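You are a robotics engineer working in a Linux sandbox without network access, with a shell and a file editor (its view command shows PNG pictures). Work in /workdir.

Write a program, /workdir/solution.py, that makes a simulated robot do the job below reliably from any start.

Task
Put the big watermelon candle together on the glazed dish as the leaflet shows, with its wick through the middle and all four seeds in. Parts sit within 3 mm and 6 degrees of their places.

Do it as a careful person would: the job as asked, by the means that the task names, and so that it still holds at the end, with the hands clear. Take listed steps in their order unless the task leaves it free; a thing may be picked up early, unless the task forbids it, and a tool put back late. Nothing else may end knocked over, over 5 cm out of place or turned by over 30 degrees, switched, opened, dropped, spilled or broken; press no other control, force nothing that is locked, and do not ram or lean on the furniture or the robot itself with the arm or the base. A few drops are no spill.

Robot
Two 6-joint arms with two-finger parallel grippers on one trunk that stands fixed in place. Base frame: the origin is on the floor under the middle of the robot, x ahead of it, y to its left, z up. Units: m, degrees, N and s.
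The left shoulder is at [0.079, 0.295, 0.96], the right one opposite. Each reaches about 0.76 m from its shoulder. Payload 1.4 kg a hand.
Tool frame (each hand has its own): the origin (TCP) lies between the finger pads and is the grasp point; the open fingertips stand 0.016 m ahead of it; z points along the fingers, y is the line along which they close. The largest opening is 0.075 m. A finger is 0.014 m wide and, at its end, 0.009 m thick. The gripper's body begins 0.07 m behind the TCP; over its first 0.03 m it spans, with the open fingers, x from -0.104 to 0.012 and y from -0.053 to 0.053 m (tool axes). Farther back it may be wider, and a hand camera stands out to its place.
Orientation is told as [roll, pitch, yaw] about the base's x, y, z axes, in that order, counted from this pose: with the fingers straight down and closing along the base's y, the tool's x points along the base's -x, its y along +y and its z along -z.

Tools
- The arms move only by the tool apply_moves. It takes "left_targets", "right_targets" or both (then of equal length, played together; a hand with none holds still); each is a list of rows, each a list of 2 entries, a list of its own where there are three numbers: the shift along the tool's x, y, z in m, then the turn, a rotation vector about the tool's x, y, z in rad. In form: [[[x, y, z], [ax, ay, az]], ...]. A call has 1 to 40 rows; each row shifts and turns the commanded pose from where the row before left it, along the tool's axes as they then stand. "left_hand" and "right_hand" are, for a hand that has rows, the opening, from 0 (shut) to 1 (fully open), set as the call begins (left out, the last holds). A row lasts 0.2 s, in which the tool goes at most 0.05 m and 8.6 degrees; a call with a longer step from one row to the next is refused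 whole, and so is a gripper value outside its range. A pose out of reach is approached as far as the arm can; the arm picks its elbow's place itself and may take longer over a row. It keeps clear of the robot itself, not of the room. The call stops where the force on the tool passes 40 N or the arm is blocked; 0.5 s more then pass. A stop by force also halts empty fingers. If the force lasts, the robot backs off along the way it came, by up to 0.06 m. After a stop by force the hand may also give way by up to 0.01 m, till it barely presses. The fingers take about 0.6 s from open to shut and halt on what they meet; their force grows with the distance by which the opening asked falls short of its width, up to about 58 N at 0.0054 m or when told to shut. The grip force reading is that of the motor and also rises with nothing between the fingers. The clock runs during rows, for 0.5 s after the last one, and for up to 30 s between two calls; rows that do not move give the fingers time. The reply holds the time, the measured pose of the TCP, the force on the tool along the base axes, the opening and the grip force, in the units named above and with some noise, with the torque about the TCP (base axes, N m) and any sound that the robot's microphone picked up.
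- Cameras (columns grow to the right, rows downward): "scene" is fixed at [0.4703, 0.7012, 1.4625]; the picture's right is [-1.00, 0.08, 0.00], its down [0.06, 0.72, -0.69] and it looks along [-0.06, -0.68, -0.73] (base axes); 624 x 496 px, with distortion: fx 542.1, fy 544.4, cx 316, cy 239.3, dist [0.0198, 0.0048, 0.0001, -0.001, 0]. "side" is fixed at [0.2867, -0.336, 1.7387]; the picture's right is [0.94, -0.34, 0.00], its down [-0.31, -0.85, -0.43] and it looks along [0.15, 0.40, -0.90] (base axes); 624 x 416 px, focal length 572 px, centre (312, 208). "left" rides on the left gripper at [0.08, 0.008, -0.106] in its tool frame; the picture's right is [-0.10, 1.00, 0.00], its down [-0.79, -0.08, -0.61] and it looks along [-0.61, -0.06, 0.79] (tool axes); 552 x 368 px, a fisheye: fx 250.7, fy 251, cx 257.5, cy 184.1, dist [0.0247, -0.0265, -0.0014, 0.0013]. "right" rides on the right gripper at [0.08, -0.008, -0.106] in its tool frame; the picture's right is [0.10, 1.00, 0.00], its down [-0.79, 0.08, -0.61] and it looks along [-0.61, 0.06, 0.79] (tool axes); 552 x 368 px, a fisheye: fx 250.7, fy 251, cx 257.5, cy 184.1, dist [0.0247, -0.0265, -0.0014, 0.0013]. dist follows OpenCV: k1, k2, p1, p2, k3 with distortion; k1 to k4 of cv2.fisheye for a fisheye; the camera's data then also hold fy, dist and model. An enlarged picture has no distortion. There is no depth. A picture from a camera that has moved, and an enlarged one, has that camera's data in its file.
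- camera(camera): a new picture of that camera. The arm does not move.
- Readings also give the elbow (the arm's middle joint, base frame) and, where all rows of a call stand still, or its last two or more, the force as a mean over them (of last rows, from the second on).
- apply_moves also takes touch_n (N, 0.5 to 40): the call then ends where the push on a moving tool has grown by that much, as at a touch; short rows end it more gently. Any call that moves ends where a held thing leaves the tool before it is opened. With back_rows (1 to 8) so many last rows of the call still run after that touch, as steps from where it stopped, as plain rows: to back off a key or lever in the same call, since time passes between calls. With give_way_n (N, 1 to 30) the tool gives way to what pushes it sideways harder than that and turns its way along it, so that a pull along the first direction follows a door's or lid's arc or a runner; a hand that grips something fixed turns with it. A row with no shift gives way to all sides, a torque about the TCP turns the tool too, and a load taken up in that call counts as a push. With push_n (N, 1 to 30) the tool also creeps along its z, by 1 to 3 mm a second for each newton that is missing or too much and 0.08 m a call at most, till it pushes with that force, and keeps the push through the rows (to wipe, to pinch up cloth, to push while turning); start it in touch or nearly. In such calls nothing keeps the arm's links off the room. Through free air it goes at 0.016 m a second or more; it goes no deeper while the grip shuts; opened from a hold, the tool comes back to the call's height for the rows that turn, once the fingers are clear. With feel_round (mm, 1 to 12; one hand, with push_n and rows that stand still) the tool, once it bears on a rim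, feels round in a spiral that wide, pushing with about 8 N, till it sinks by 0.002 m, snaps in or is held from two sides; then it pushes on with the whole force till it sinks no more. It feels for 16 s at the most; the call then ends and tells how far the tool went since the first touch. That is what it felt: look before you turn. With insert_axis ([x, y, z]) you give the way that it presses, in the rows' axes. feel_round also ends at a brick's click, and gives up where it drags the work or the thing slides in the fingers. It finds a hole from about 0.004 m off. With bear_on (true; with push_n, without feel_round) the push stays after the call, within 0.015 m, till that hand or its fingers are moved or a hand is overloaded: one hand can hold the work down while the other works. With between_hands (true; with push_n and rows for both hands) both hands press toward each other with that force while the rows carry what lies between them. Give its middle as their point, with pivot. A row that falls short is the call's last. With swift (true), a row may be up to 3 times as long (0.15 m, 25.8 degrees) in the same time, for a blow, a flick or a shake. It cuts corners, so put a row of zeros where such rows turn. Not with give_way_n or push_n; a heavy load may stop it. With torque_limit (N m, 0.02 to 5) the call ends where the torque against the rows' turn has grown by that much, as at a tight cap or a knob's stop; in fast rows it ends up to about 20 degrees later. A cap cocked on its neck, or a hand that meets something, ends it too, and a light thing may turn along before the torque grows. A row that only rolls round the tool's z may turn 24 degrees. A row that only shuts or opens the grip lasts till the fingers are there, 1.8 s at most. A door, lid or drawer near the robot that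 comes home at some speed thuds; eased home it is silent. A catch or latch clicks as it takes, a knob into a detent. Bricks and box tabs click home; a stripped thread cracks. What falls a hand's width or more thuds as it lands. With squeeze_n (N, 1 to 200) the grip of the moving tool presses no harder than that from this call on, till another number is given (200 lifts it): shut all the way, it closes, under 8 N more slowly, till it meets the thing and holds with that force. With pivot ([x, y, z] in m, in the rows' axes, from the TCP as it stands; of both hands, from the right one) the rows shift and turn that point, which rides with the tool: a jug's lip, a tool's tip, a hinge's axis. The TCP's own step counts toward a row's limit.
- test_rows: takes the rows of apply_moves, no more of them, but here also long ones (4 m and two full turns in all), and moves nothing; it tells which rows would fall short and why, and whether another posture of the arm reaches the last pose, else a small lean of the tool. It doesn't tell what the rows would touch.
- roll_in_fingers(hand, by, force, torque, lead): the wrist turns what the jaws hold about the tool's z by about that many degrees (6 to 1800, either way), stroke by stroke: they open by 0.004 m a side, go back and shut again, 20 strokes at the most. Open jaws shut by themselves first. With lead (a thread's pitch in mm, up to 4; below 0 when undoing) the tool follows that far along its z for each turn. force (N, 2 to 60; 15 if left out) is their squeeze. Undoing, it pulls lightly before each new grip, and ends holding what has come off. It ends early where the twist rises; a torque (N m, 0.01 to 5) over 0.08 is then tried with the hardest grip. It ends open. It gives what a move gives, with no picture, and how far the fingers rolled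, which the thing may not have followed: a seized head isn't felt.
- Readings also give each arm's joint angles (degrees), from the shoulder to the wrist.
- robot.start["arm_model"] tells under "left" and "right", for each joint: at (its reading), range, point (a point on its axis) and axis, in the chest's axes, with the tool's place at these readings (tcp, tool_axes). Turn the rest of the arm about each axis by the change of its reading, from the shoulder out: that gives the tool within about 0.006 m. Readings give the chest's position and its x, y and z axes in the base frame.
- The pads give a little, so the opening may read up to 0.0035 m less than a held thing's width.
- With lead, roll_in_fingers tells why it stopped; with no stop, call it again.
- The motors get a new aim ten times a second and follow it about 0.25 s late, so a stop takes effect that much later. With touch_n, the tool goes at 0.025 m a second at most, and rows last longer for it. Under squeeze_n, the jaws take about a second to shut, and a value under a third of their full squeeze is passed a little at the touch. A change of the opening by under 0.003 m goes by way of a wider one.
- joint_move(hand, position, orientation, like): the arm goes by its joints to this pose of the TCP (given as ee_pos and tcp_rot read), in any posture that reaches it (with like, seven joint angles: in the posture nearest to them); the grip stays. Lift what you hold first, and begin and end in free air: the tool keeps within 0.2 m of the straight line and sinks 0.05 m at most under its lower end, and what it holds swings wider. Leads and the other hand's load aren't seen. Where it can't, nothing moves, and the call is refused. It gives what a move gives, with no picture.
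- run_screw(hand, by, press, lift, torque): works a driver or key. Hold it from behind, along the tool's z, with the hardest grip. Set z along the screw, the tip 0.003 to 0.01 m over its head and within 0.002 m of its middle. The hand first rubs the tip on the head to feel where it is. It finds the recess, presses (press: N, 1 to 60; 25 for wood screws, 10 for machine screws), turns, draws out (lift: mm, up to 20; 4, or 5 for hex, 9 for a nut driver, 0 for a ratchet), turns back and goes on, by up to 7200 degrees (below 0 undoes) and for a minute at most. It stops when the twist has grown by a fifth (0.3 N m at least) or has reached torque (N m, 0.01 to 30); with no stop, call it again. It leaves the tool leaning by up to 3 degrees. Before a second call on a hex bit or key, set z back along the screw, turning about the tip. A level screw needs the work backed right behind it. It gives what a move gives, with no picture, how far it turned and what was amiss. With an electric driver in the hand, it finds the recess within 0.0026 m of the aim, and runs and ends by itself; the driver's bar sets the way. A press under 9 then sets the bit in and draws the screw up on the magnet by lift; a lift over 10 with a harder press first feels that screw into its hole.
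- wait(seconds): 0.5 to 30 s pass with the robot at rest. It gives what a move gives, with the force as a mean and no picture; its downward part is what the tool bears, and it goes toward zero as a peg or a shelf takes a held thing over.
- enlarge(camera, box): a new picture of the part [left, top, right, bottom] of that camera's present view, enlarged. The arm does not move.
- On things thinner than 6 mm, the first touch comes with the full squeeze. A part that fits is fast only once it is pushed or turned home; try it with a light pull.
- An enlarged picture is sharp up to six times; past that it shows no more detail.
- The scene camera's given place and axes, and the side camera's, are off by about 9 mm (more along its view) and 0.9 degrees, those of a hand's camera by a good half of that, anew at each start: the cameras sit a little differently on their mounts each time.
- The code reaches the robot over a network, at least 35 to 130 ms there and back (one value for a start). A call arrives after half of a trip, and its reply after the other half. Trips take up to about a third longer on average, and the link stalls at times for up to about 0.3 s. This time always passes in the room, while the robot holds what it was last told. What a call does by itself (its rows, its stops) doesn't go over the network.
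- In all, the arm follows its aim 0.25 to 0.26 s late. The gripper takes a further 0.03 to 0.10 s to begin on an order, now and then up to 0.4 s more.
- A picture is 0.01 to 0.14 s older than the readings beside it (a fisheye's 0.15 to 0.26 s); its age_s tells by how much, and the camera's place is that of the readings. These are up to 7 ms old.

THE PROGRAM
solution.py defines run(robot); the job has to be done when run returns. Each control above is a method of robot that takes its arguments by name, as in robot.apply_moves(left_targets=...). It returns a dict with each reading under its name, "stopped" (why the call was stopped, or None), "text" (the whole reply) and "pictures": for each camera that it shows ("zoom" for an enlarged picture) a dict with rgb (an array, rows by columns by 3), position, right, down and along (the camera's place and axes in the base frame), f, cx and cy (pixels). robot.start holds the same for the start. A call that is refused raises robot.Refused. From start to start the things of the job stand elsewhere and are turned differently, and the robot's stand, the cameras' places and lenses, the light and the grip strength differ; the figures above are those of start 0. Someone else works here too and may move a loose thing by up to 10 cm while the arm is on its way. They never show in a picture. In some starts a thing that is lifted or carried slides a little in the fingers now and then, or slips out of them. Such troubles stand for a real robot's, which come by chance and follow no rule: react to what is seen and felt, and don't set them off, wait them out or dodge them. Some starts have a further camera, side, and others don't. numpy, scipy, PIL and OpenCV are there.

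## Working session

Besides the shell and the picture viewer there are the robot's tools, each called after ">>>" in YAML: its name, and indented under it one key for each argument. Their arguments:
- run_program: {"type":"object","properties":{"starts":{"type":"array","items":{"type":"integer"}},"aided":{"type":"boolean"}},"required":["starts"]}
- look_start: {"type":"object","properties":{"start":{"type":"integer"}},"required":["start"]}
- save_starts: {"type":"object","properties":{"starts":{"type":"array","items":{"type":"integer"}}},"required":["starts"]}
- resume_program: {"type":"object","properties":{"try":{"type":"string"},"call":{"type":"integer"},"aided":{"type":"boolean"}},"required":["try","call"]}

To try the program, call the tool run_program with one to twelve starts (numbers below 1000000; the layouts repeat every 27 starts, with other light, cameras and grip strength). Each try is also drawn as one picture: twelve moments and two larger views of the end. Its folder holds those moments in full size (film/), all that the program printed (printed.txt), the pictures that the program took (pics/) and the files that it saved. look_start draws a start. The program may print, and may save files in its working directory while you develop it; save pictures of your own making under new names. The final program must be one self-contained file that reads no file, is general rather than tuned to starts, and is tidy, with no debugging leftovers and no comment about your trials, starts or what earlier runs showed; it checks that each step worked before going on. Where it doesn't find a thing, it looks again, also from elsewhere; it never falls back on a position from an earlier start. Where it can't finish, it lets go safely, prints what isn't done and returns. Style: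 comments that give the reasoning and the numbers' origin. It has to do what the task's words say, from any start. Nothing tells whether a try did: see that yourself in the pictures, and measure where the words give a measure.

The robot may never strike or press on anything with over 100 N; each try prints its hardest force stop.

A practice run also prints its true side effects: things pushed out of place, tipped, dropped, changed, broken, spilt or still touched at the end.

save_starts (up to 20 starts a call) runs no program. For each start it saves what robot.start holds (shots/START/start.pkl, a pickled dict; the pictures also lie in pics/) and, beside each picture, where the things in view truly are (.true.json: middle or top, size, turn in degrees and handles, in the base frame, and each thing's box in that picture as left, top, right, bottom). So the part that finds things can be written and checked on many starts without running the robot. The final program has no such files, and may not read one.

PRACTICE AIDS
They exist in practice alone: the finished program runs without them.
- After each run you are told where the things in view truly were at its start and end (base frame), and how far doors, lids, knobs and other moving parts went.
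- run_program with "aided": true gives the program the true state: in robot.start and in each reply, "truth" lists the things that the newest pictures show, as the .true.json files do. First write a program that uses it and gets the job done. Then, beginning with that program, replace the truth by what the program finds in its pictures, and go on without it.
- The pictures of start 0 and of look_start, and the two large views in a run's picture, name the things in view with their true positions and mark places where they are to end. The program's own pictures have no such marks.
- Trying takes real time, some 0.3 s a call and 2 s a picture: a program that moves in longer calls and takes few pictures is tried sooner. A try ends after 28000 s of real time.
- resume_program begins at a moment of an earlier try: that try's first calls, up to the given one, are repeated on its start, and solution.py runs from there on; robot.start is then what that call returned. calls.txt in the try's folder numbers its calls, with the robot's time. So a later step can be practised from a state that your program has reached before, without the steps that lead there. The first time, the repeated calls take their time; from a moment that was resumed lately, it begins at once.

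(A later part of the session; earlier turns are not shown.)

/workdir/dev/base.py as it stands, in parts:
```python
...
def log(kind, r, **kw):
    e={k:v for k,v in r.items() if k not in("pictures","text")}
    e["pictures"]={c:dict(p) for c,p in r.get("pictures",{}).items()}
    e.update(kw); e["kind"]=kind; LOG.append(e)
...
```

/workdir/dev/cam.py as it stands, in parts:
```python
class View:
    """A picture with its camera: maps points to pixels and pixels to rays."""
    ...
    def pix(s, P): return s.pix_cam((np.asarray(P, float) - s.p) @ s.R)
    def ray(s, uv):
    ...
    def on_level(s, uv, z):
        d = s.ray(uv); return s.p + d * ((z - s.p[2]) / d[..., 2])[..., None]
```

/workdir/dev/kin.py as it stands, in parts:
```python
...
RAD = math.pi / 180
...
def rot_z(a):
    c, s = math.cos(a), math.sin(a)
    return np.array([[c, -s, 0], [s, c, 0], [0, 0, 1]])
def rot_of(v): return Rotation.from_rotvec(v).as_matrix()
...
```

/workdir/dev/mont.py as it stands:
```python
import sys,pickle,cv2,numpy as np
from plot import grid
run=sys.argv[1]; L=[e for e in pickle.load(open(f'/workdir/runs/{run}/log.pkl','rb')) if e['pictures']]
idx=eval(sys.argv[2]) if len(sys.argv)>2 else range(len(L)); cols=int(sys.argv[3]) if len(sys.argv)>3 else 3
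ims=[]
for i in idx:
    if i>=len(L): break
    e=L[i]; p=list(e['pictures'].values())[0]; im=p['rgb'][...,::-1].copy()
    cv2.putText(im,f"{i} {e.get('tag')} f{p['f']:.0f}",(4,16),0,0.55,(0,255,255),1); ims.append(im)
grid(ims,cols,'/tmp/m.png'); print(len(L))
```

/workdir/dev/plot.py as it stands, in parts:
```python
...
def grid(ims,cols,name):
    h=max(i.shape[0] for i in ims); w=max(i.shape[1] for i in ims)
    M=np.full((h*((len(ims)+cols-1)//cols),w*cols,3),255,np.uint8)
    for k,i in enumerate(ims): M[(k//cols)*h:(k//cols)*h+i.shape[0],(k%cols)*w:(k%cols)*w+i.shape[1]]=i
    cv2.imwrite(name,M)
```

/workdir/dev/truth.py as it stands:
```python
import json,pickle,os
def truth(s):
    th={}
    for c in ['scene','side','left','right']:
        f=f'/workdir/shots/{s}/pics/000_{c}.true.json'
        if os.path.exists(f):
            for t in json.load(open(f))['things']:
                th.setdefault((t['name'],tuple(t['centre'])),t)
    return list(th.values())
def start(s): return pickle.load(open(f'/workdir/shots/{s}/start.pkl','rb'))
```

View /tmp/m1.png

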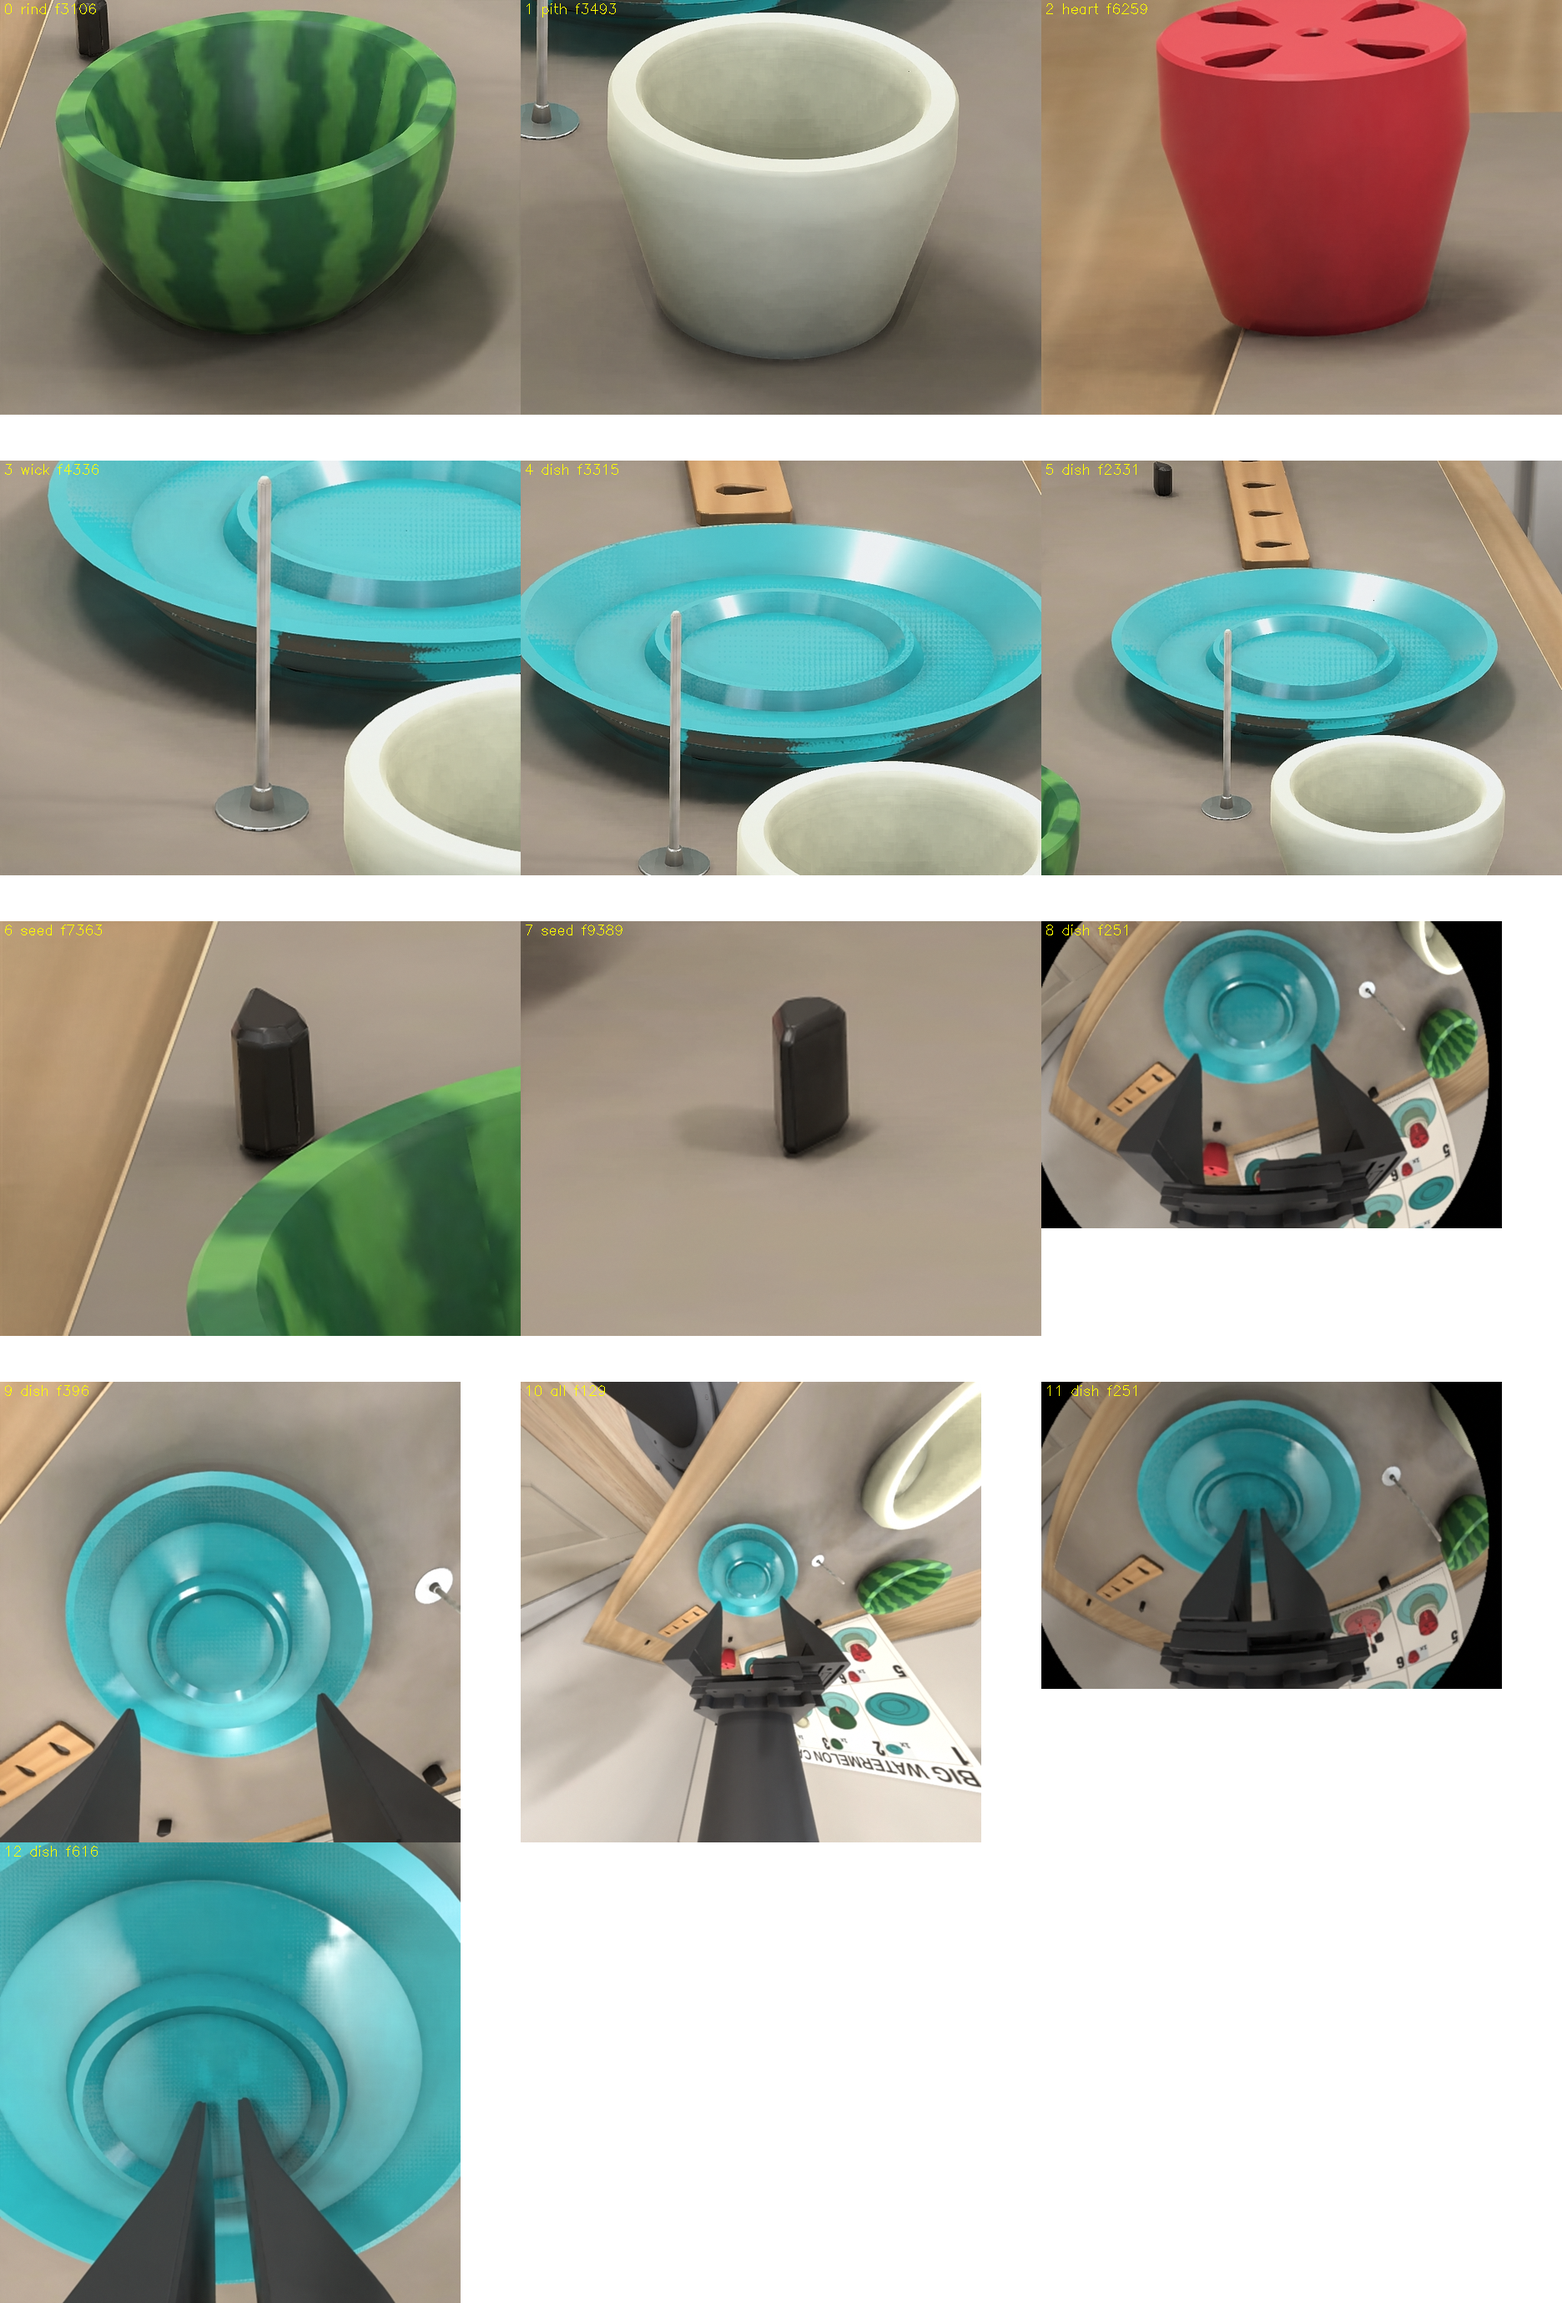

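View /tmp/m.png

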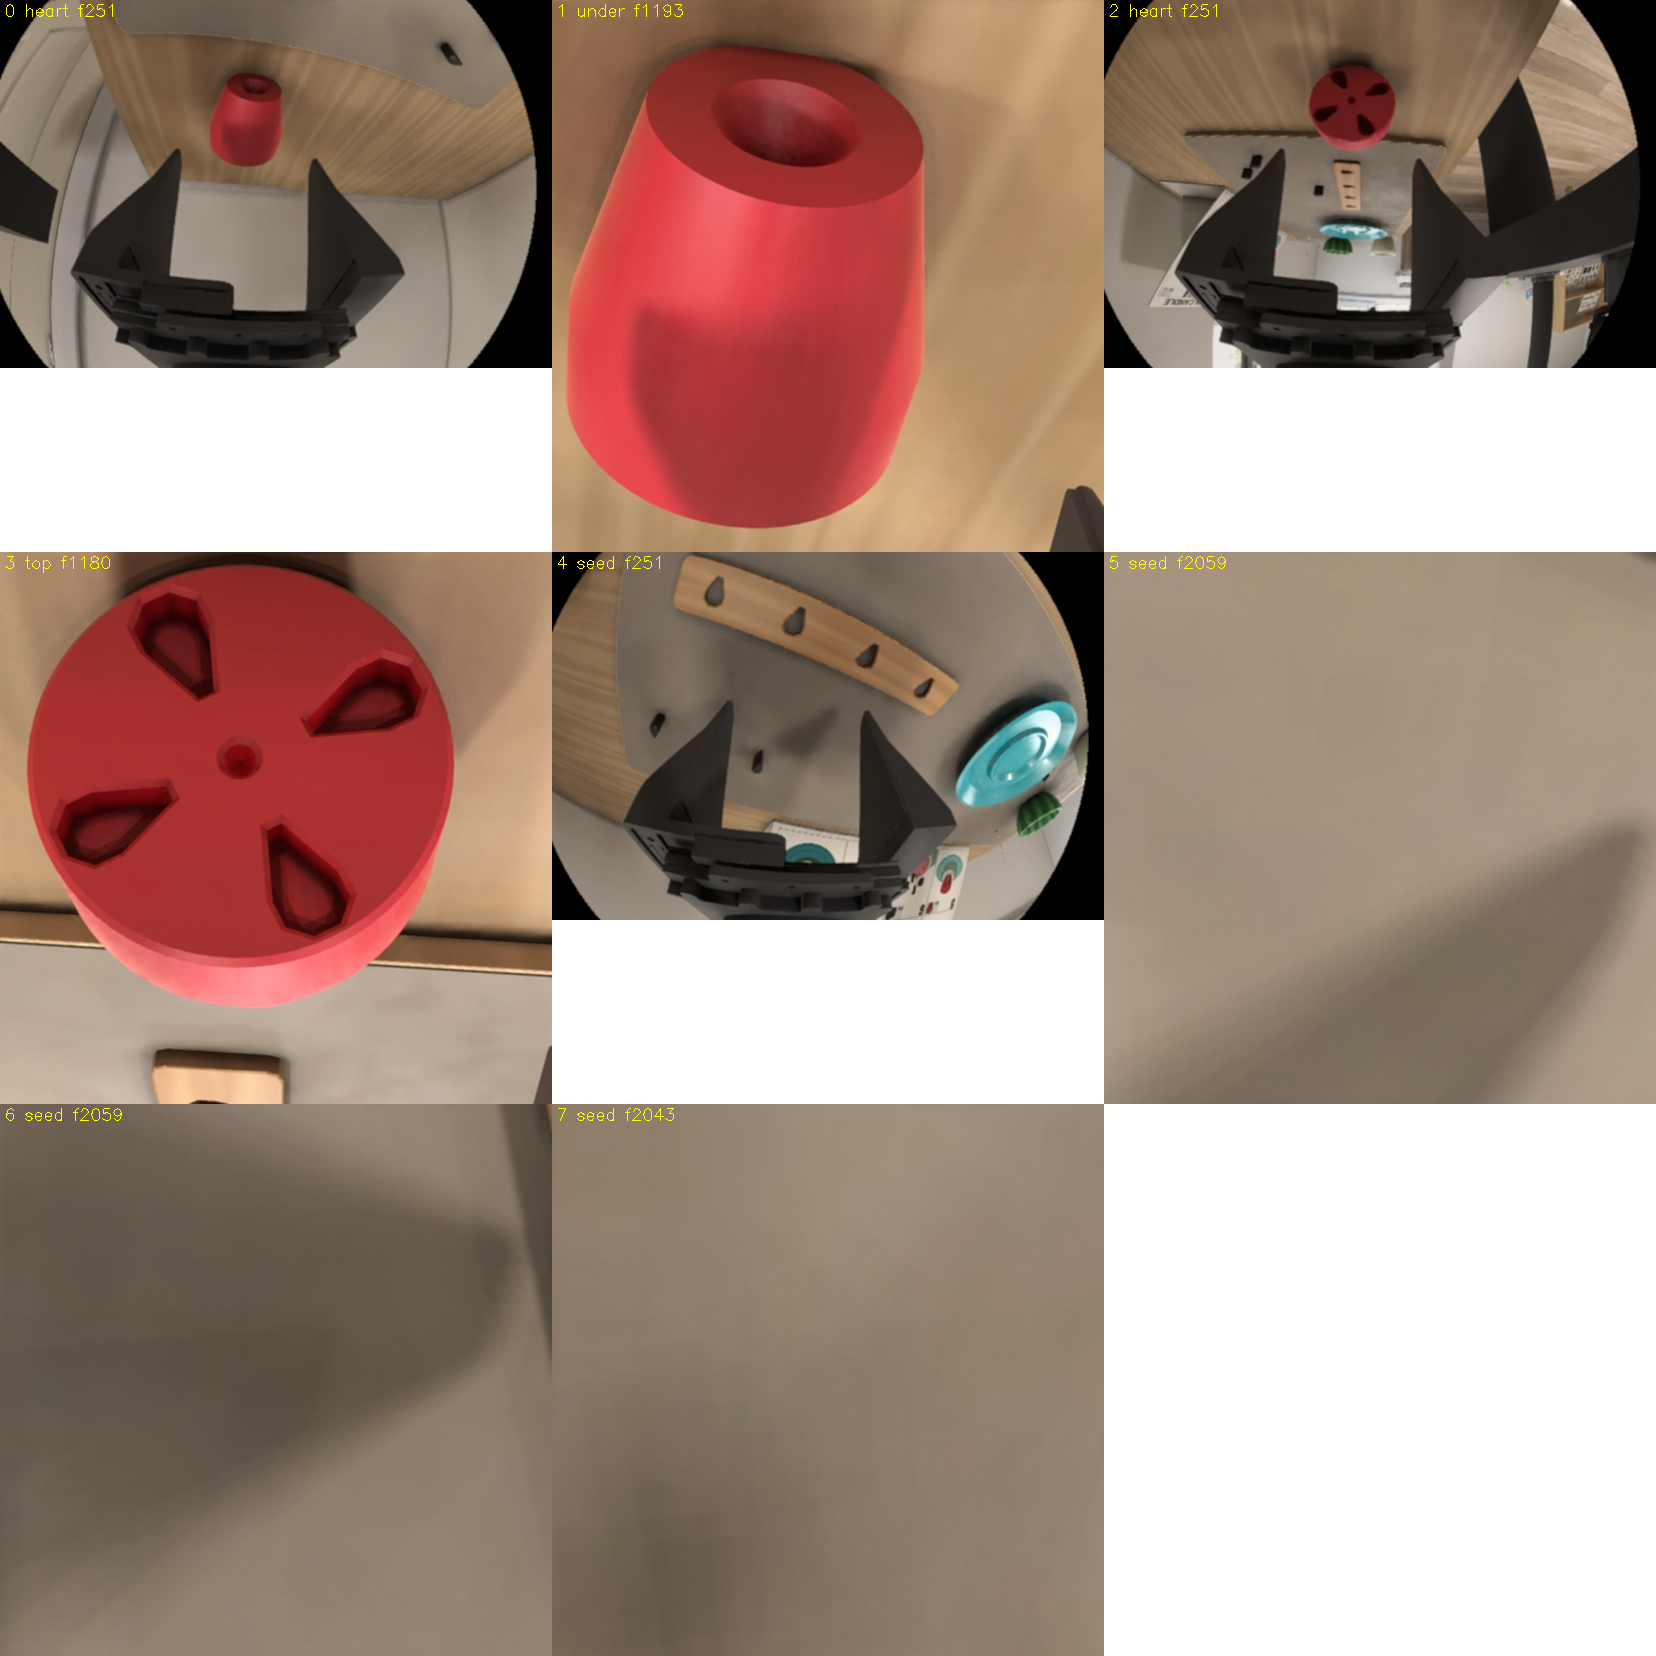

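```bash
cd /workdir/dev
cat > geo1.py <<'EOF'
import pickle,cv2,numpy as np
from kin import *
exec(open('cam.py').read())
from scipy.optimize import least_squares
from scipy.ndimage import map_coordinates
from plot import *
def pics(run): return [e for e in pickle.load(open(f'/workdir/runs/{run}/log.pkl','rb')) if e['pictures']]
def V(e): return View(list(e['pictures'].values())[0])
A=np.linspace(0,2*np.pi,240,endpoint=False)
def circ(c,r,z,R=np.eye(3)): return np.array(c)+np.stack([r*np.cos(A),r*np.sin(A),np.full_like(A,z)],1)@R.T
def draw(v,curves,k=2):
    im=cv2.resize(v.rgb[...,::-1],None,fx=k,fy=k,interpolation=cv2.INTER_CUBIC)
    for P in curves:
        for u in v.pix(P)[::2]: cv2.circle(im,(int((u[0]+.5)*k),int((u[1]+.5)*k)),1,(255,0,255),-1)
    return im
if __name__=='__main__':
    L=pics('006_start7')
    for i in (0,9,10,12): 
        p=list(L[i]['pictures'].values())[0]; print({k:v for k,v in p.items() if k!='rgb'},L[i]['box'])
    p=list(L[8]['pictures'].values())[0]; print({k:v for k,v in p.items() if k!='rgb'})
    ims=[cv2.resize(V(L[i]).rgb[...,::-1],None,fx=1.5,fy=1.5,interpolation=cv2.INTER_CUBIC) for i in (0,1,2,13)]
    for im in ims:
        for x in range(0,624,50): cv2.putText(im,str(x),(int(x*1.5),10),0,0.35,(255,255,0)); 
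        for y in range(0,552,50): cv2.putText(im,str(y),(0,int(y*1.5)),0,0.35,(255,255,0))
    grid(ims,2,'/tmp/m.png')
EOF
python3 geo1.py
```

```text
{'position': array([0.5128, 0.7559, 1.0674]), 'right': array([-0.9959,  0.0901,  0.    ]), 'down': array([ 0.025 ,  0.2766, -0.9607]), 'along': array([-0.0866, -0.9568, -0.2777]), 'f': 3105.9, 'cx': 854.0, 'cy': -518.2, 'age_s': 0.064} [143, 353, 252, 462]
{'position': array([0.353 , 0.0844, 0.9208]), 'right': array([0.5773, 0.8165, 0.0074]), 'down': array([ 0.5499, -0.3956,  0.7356]), 'along': array([ 0.6035, -0.4206, -0.6774]), 'f': 396.1, 'cx': 273.0, 'cy': 433.4, 'age_s': 0.216} [132, 0, 385, 234]
{'position': array([0.353 , 0.0844, 0.9208]), 'right': array([0.5773, 0.8165, 0.0074]), 'down': array([ 0.5499, -0.3955,  0.7356]), 'along': array([ 0.6035, -0.4206, -0.6774]), 'f': 128.7, 'cx': 275.8, 'cy': 275.8, 'age_s': 0.209} [0, 0, 552, 368]
{'position': array([0.3533, 0.0845, 0.8708]), 'right': array([0.5782, 0.8158, 0.0127]), 'down': array([ 0.5476, -0.3995,  0.7352]), 'along': array([ 0.6049, -0.4182, -0.6777]), 'f': 615.6, 'cx': 272.6, 'cy': 387.5, 'age_s': 0.234} [162, 51, 355, 244]
{'position': array([0.353 , 0.0844, 0.9208]), 'right': array([0.5773, 0.8164, 0.0075]), 'down': array([ 0.5499, -0.3956,  0.7355]), 'along': array([ 0.6035, -0.4206, -0.6774]), 'f': 250.7, 'cx': 257.5, 'cy': 184.1, 'fy': 251.0, 'dist': array([ 0.0247, -0.0265, -0.0014,  0.0013]), 'model': 'fisheye', 'age_s': 0.234}
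```

```bash
cd /workdir/dev && cat > geo2.py <<'EOF'
from geo1 import *
import sys
def hullpts(v,P,step=4):
    uv=v.pix(P); idx=cv2.convexHull(uv.astype(np.float32),returnPoints=False)[:,0]
    a,b=idx,np.roll(idx,-1); I=[];J=[];W=[]
    L=np.linalg.norm(uv[b]-uv[a],axis=1); cum=np.r_[0,np.cumsum(L)]
    s=np.arange(0,cum[-1],step); k=np.searchsorted(cum,s,'right')-1
    w=(s-cum[k])/L[k]; t=(uv[b]-uv[a])[k]/L[k][:,None]; n=np.stack([t[:,1],-t[:,0]],1)
    if np.mean(np.sum(n*(uv[a[k]]-uv.mean(0)),1))<0:n=-n
    return a[k],b[k],w,n
def search(img,uv,n,rng):
    t=np.arange(-rng,rng+.01,0.5); pts=uv[:,None]+t[None,:,None]*n[:,None]-0.5
    pr=np.stack([map_coordinates(img[...,c],[pts[...,1],pts[...,0]],order=1,cval=np.nan) for c in range(3)],-1)
    g=np.linalg.norm(pr[:,2:]-pr[:,:-2],axis=-1); g=np.nan_to_num(g)
    k=np.clip(np.argmax(g*(1-0.5*(t[1:-1]/rng)**2),1),1,g.shape[1]-2); i=np.arange(len(k))
    d=(g[i,k-1]-g[i,k+1])/(2*(g[i,k-1]-2*g[i,k]+g[i,k+1])-1e-9)
    return t[k+1]+np.clip(d,-1,1)*0.5, g[i,k]
def fit(views,model,x0,sig,ranges,minq=2):
    """model(x,i) -> list of ('hull',P) or ('loop',P) or ('seg',P)"""
    x=np.array(x0,float); x0=x.copy(); sig=np.array(sig,float)
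    imgs=[cv2.GaussianBlur(cv2.cvtColor(v.rgb.astype(np.float32)/255,cv2.COLOR_RGB2LAB),(0,0),0.8) for v in views]
    for rg in ranges:
        obs=[]
        for i,v in enumerate(views):
            for j,(kind,P) in enumerate(model(x,i)):
                if kind=='hull': a,b,w,n=hullpts(v,P)
                else:
                    a=np.arange(len(P)); b=np.roll(a,-1); uv=v.pix(P); t=uv[b]-uv[a]; t/=np.linalg.norm(t,axis=1)[:,None]+1e-9; n=np.stack([t[:,1],-t[:,0]],1); w=np.full(len(P),.5)
                    if kind=='seg': a,b,n,w=a[:-1],b[:-1],n[:-1],w[:-1]
                uv=v.pix(P[a]*(1-w[:,None])+P[b]*w[:,None]); d,q=search(imgs[i],uv,n,rg); ok=q>minq
                obs.append((i,j,a[ok],b[ok],w[ok],n[ok],(uv+d[:,None]*n)[ok]))
        def res(y):
            x=x0+y*sig; M=[model(x,i) for i in range(len(views))]
            return np.concatenate([np.sum((views[i].pix(M[i][j][1][a]*(1-w[:,None])+M[i][j][1][b]*w[:,None])-m)*n,1) for i,j,a,b,w,n,m in obs]+[y*0.5])
        r=least_squares(res,(x-x0)/sig,loss='cauchy',f_scale=max(0.4,rg/8),max_nfev=15); x=x0+r.x*sig
    ims=[]
    for i,v in enumerate(views):
        M=model(x,i); ims.append(draw(v,[M[j][1][a]*(1-w[:,None])+M[j][1][b]*w[:,None] for ii,j,a,b,w,n,m in obs if ii==i],1.5))
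    print('median res',np.median(np.abs(r.fun)).round(2))
    return x,ims
if __name__=='__main__':
    np.set_printoptions(precision=2,suppress=True,linewidth=200)
    L=pics('006_start7'); L0=pics('006_start14'); out=[]
    for i,c,H,Rm,zs,rs,inner in ((0,[.568,.218,.739],44,45,[0,4,8,13,18,24,30,36],[27,30.5,34,37.5,40.5,43,44.3,45],(44,38)),
                         (1,[.428,.216,.739],48,36.5,[0,2,10,20,30,35,38,42],[24,25.5,28,31,34,36,36.5,36.5],(35.5,30)),
                         (2,[.626,-.196,.739],53.5,28.5,[0,2,10,20,30,35,38,42],[18.5,20,22,24,27,28,28.5,28.5],(27.5,3))):
        v=V(L[i]); 
        def model(x,_):
            R=rot_of([x[3],x[4],0]); cc=x[:3]; h=x[5]
            P=np.concatenate([circ(cc,r/1e3,z/1e3,R) for r,z in zip(x[8:],zs)]+[circ(cc,Rm/1e3,(h-1)/1e3,R),circ(cc,Rm/1e3,max(zs)/1e3,R),circ(cc,x[6]/1e3,h/1e3,R)])
            return [('hull',P),('loop',circ(cc,x[7]/1e3,h/1e3,R)),('loop',circ(cc,x[6]/1e3,h/1e3,R))]
        x0=np.r_[c,0,0,H,inner,rs]
        x,_=fit([v],model,x0,[.01]*3+[.001]*2+[1e-3]*(3+len(rs)),[60,40,20,10])
        x,ims=fit([v],model,x,[.01]*3+[.02]*2+[.02,1,2]+[2]*len(rs),[10,8,6,4,3,3]); out+=ims
        print(i,x[:3]*1e3,x[3:5]/RAD,x[5:8],list(zip(zs,x[8:].round(1).tolist())))
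    grid(out,2,'/tmp/m.png')
EOF
python3 geo2.py
```

```text
median res 0.97
median res 0.12
0 [568.56 212.91 742.85] [-0.27 -0.77] [44.01 44.07 38.53] [(0, 28.2), (4, 30.5), (8, 35.4), (13, 38.4), (18, 40.7), (24, 43.0), (30, 44.0), (36, 45.1)]
median res 0.42
median res 0.08
1 [427.96 209.52 739.59] [-0.3  -0.77] [48.24 35.73 30.72] [(0, 25.5), (2, 25.5), (10, 28.0), (20, 31.0), (30, 34.0), (35, 36.4), (38, 36.6), (42, 36.5)]
median res 2.32
median res 0.63
2 [ 629.15 -276.25  713.8 ] [15.11  8.53] [ 53.49  25.45 -30.61] [(0, 9.9), (2, 22.2), (10, 22.0), (20, 24.0), (30, 27.0), (35, 27.5), (38, 28.4), (42, 28.5)]
```

View /tmp/m.png

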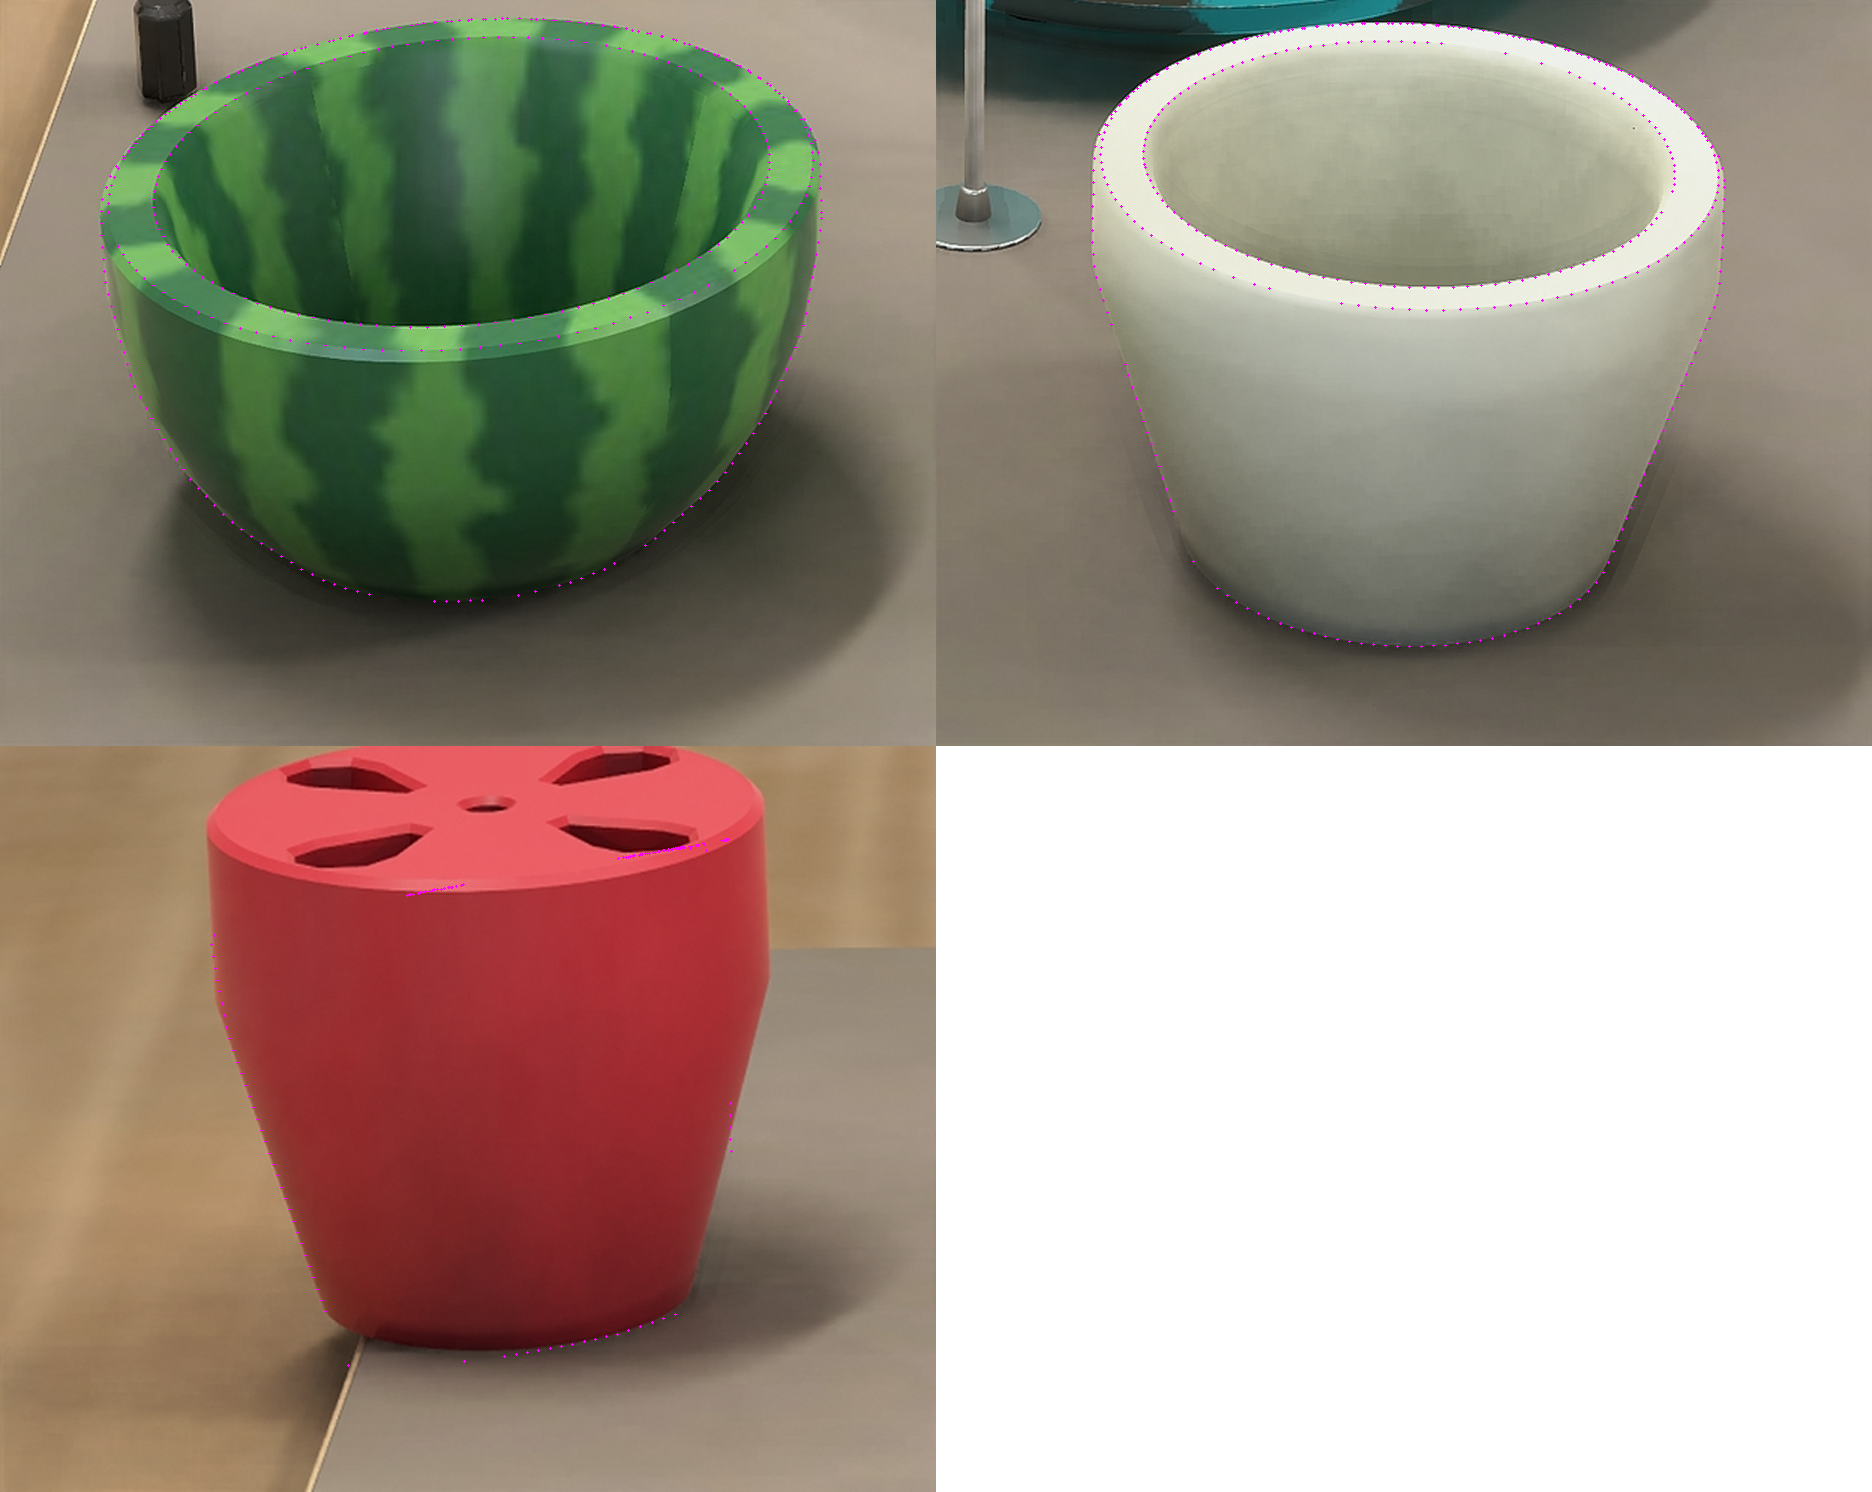

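```bash
cd /workdir/dev && cat > geo3.py <<'EOF'
from geo2 import *
np.set_printoptions(precision=2,suppress=True,linewidth=200)
L=pics('006_start7'); L0=pics('006_start14'); out=[]
# heart side
v=V(L[2]); top=v.on_level(np.array([323.,38.]),.739+.0535); print(top)
def model(x,_):
    R=rot_of([x[3],x[4],0]); cc=x[:3]; h=x[5]/1e3
    P=np.concatenate([circ(cc,x[6]/1e3,-h,R),circ(cc,.0285,x[7]/1e3-h,R),circ(cc,.0285,-x[9]/1e3,R),circ(cc,x[8]/1e3,0,R)])
    return [('hull',P),('loop',circ(cc,.0285,-x[9]/1e3,R)[20:100])]
x,_=fit([v],model,np.r_[top,-.3*RAD,-.77*RAD,53.5,19,37,27.7,.8],[.01]*3+[.001]*2+[1e-3,1,1,1e-3,1e-3],[20,10,10,6])
x,ims=fit([v],model,x,[.01]*3+[.005]*2+[.5,1,1,1e-3,.3],[6,4,3,3]); print('heart',x[:3]*1e3,x[3:5]/RAD,x[5:])
# heart top, rectified
v=V(L0[3]); 
def pose(x): return x[:3],rot_of(x[3:6])
d=v.ray(np.array([240.,205.])); c=v.p+d*1180*.057/425/(d@v.R[:,2])
best=None
for tilt in (25,):
    z=rot_of(v.R[:,0]*tilt*RAD)@(-d); z2=rot_of(-v.R[:,0]*tilt*RAD)@(-d)
    if z2@v.R[:,1]<z@v.R[:,1]: z=z2
    xx=np.cross(v.R[:,1],z); xx/=np.linalg.norm(xx); R0=np.column_stack([xx,np.cross(z,xx),z])
def model(x,_):
    R=rot_of(x[3:6])@R0; cc=x[:3]
    P=np.concatenate([circ(cc,.019,-.0535,R),circ(cc,.0285,-.0165,R),circ(cc,.0285,-.0008,R),circ(cc,.0277,0,R)])
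    return [('hull',P)]
x,_=fit([v],model,np.r_[c,0,0,0],[.01]*3+[.2]*3,[40,30,20,10,10,6,4,3,3])
R=rot_of(x[3:6])@R0; cc=x[:3]
# pocket direction
pk=[]
for uv in ([165,85],[370,148],[310,335],[105,278]):
    dd=v.ray(np.array(uv,float)); P=v.p+dd*((cc-v.p)@R[:,2])/(dd@R[:,2]); l=R.T@(P-cc); pk.append(math.atan2(l[1],l[0]))
print(np.array(pk)/RAD, 'cam in heart frame',R.T@(v.p-cc)*1e3)
a0=np.angle(np.mean(np.exp(4j*np.array(pk))))/4
for k in range(4):
    g=np.stack(np.meshgrid(np.arange(-4,30,.04),np.arange(-9,9,.04)),-1)/1e3
    P=cc+np.concatenate([g,0*g[...,:1]],-1)@(R@rot_z(a0+k*np.pi/2)).T
    uv=(v.pix(P)-.5).astype(np.float32); im=cv2.remap(v.rgb[...,::-1],uv[...,0],uv[...,1],cv2.INTER_CUBIC)
    im=cv2.cvtColor(np.clip((im[...,2].astype(float)-50)*2,0,255).astype(np.uint8),cv2.COLOR_GRAY2BGR)
    for xx in range(-4,30,2):
        for yy in range(-8,9,2): cv2.circle(im,(int((xx+4)*25),int((yy+9)*25)),1,(0,0,255),-1)
        cv2.putText(im,str(xx),(int((xx+4)*25),12),0,.4,(0,0,255))
    for yy in range(-8,9,2): cv2.putText(im,str(yy),(2,int((yy+9)*25)),0,.4,(0,0,255))
    out.append(im)
grid(out,2,'/tmp/m.png')
# dish
vs=[V(L[i]) for i in (5,9,12)]
def model(x,i):
    R=rot_of([x[5*i+3],x[5*i+4],0]); cc=x[5*i:5*i+3]
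    return [('loop',circ(cc,.078,.021,R))]+[('loop',circ(cc,x[15+2*k]/1e3,x[16+2*k]/1e3,R)) for k in range((len(x)-15)//2)]
x0=np.r_[.435,.024,.740,-.3*RAD,-.77*RAD,.435,.03,.739,0,0,.435,.03,.739,0,0]
x,_=fit(vs,model,x0,[.01,.01,.01,.001,.001]+[.01,.01,.01,.05,.05]*2,[40,30,20,10,6,3,3]); print(x.reshape(3,5)*[1e3,1e3,1e3,1/RAD,1/RAD])
ims=[]
for i,v in enumerate(vs):
    R=rot_of([x[5*i+3],x[5*i+4],0]); cc=x[5*i:5*i+3]
    # hough over (r,z)
    lab=cv2.GaussianBlur(cv2.cvtColor(v.rgb.astype(np.float32)/255,cv2.COLOR_RGB2LAB),(0,0),0.8)
    G=np.sqrt(sum(cv2.Sobel(lab[...,c],-1,1,0)**2+cv2.Sobel(lab[...,c],-1,0,1)**2 for c in range(3)))
    H=np.zeros((110,260))
    for a,z in enumerate(np.arange(110)*.25):
        for b,r in enumerate(16+np.arange(260)*.25):
            uv=v.pix(circ(cc,r/1e3,z/1e3,R))-.5; g=map_coordinates(G,[uv[:,1],uv[:,0]],order=1,cval=0); H[a,b]=np.mean(np.log(np.minimum(g,40)+2))
    from scipy.ndimage import maximum_filter
    pk=np.argwhere((H==maximum_filter(H,5))); pk=sorted(pk,key=lambda p:-H[tuple(p)])[:9]
    print(i,[(16+p[1]*.25,p[0]*.25,round(H[tuple(p)],2)) for p in np.array(pk).tolist()])
EOF
python3 geo3.py | sed 's/np.float64//g'
```

```text
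[ 0.63 -0.23  0.79]
median res 0.1
median res 0.07
heart [ 622.93 -198.71  799.92] [-0.32 -0.78] [53.46 19.2  34.05 27.7   0.93]
median res 0.22
[ -65.47 -159.9   117.43   26.89] cam in heart frame [-12.34  70.53 135.21]
median res 0.09
[[434.27  26.74 741.36  -0.25  -0.77]
 [433.22  24.   746.86  -0.68  -2.25]
 [435.    25.09 745.61  -2.36  -0.78]]
0 [(77.5, 21.0, (3.74)), (37.0, 15.75, (3.22)), (36.0, 15.0, (3.21)), (74.0, 22.0, (3.14)), (29.0, 11.75, (3.06)), (40.0, 11.0, (3.0)), (33.0, 7.25, (2.96)), (34.75, 8.25, (2.93)), (60.0, 11.0, (2.84))]
1 [(78.25, 19.5, (3.64)), (34.5, 15.5, (3.42)), (60.0, 10.75, (3.31)), (73.75, 23.5, (3.23)), (29.75, 11.0, (3.2)), (74.0, 25.5, (3.19)), (37.0, 15.5, (3.08)), (40.0, 8.5, (2.96)), (35.25, 19.0, (2.9))]
2 [(34.75, 14.75, (2.49)), (35.25, 16.0, (2.4)), (33.75, 8.25, (2.38)), (34.5, 12.5, (2.37)), (32.25, 14.25, (2.35)), (32.0, 11.25, (2.31)), (38.5, 13.25, (2.3)), (38.25, 8.0, (2.29)), (38.25, 8.75, (2.29))]
```

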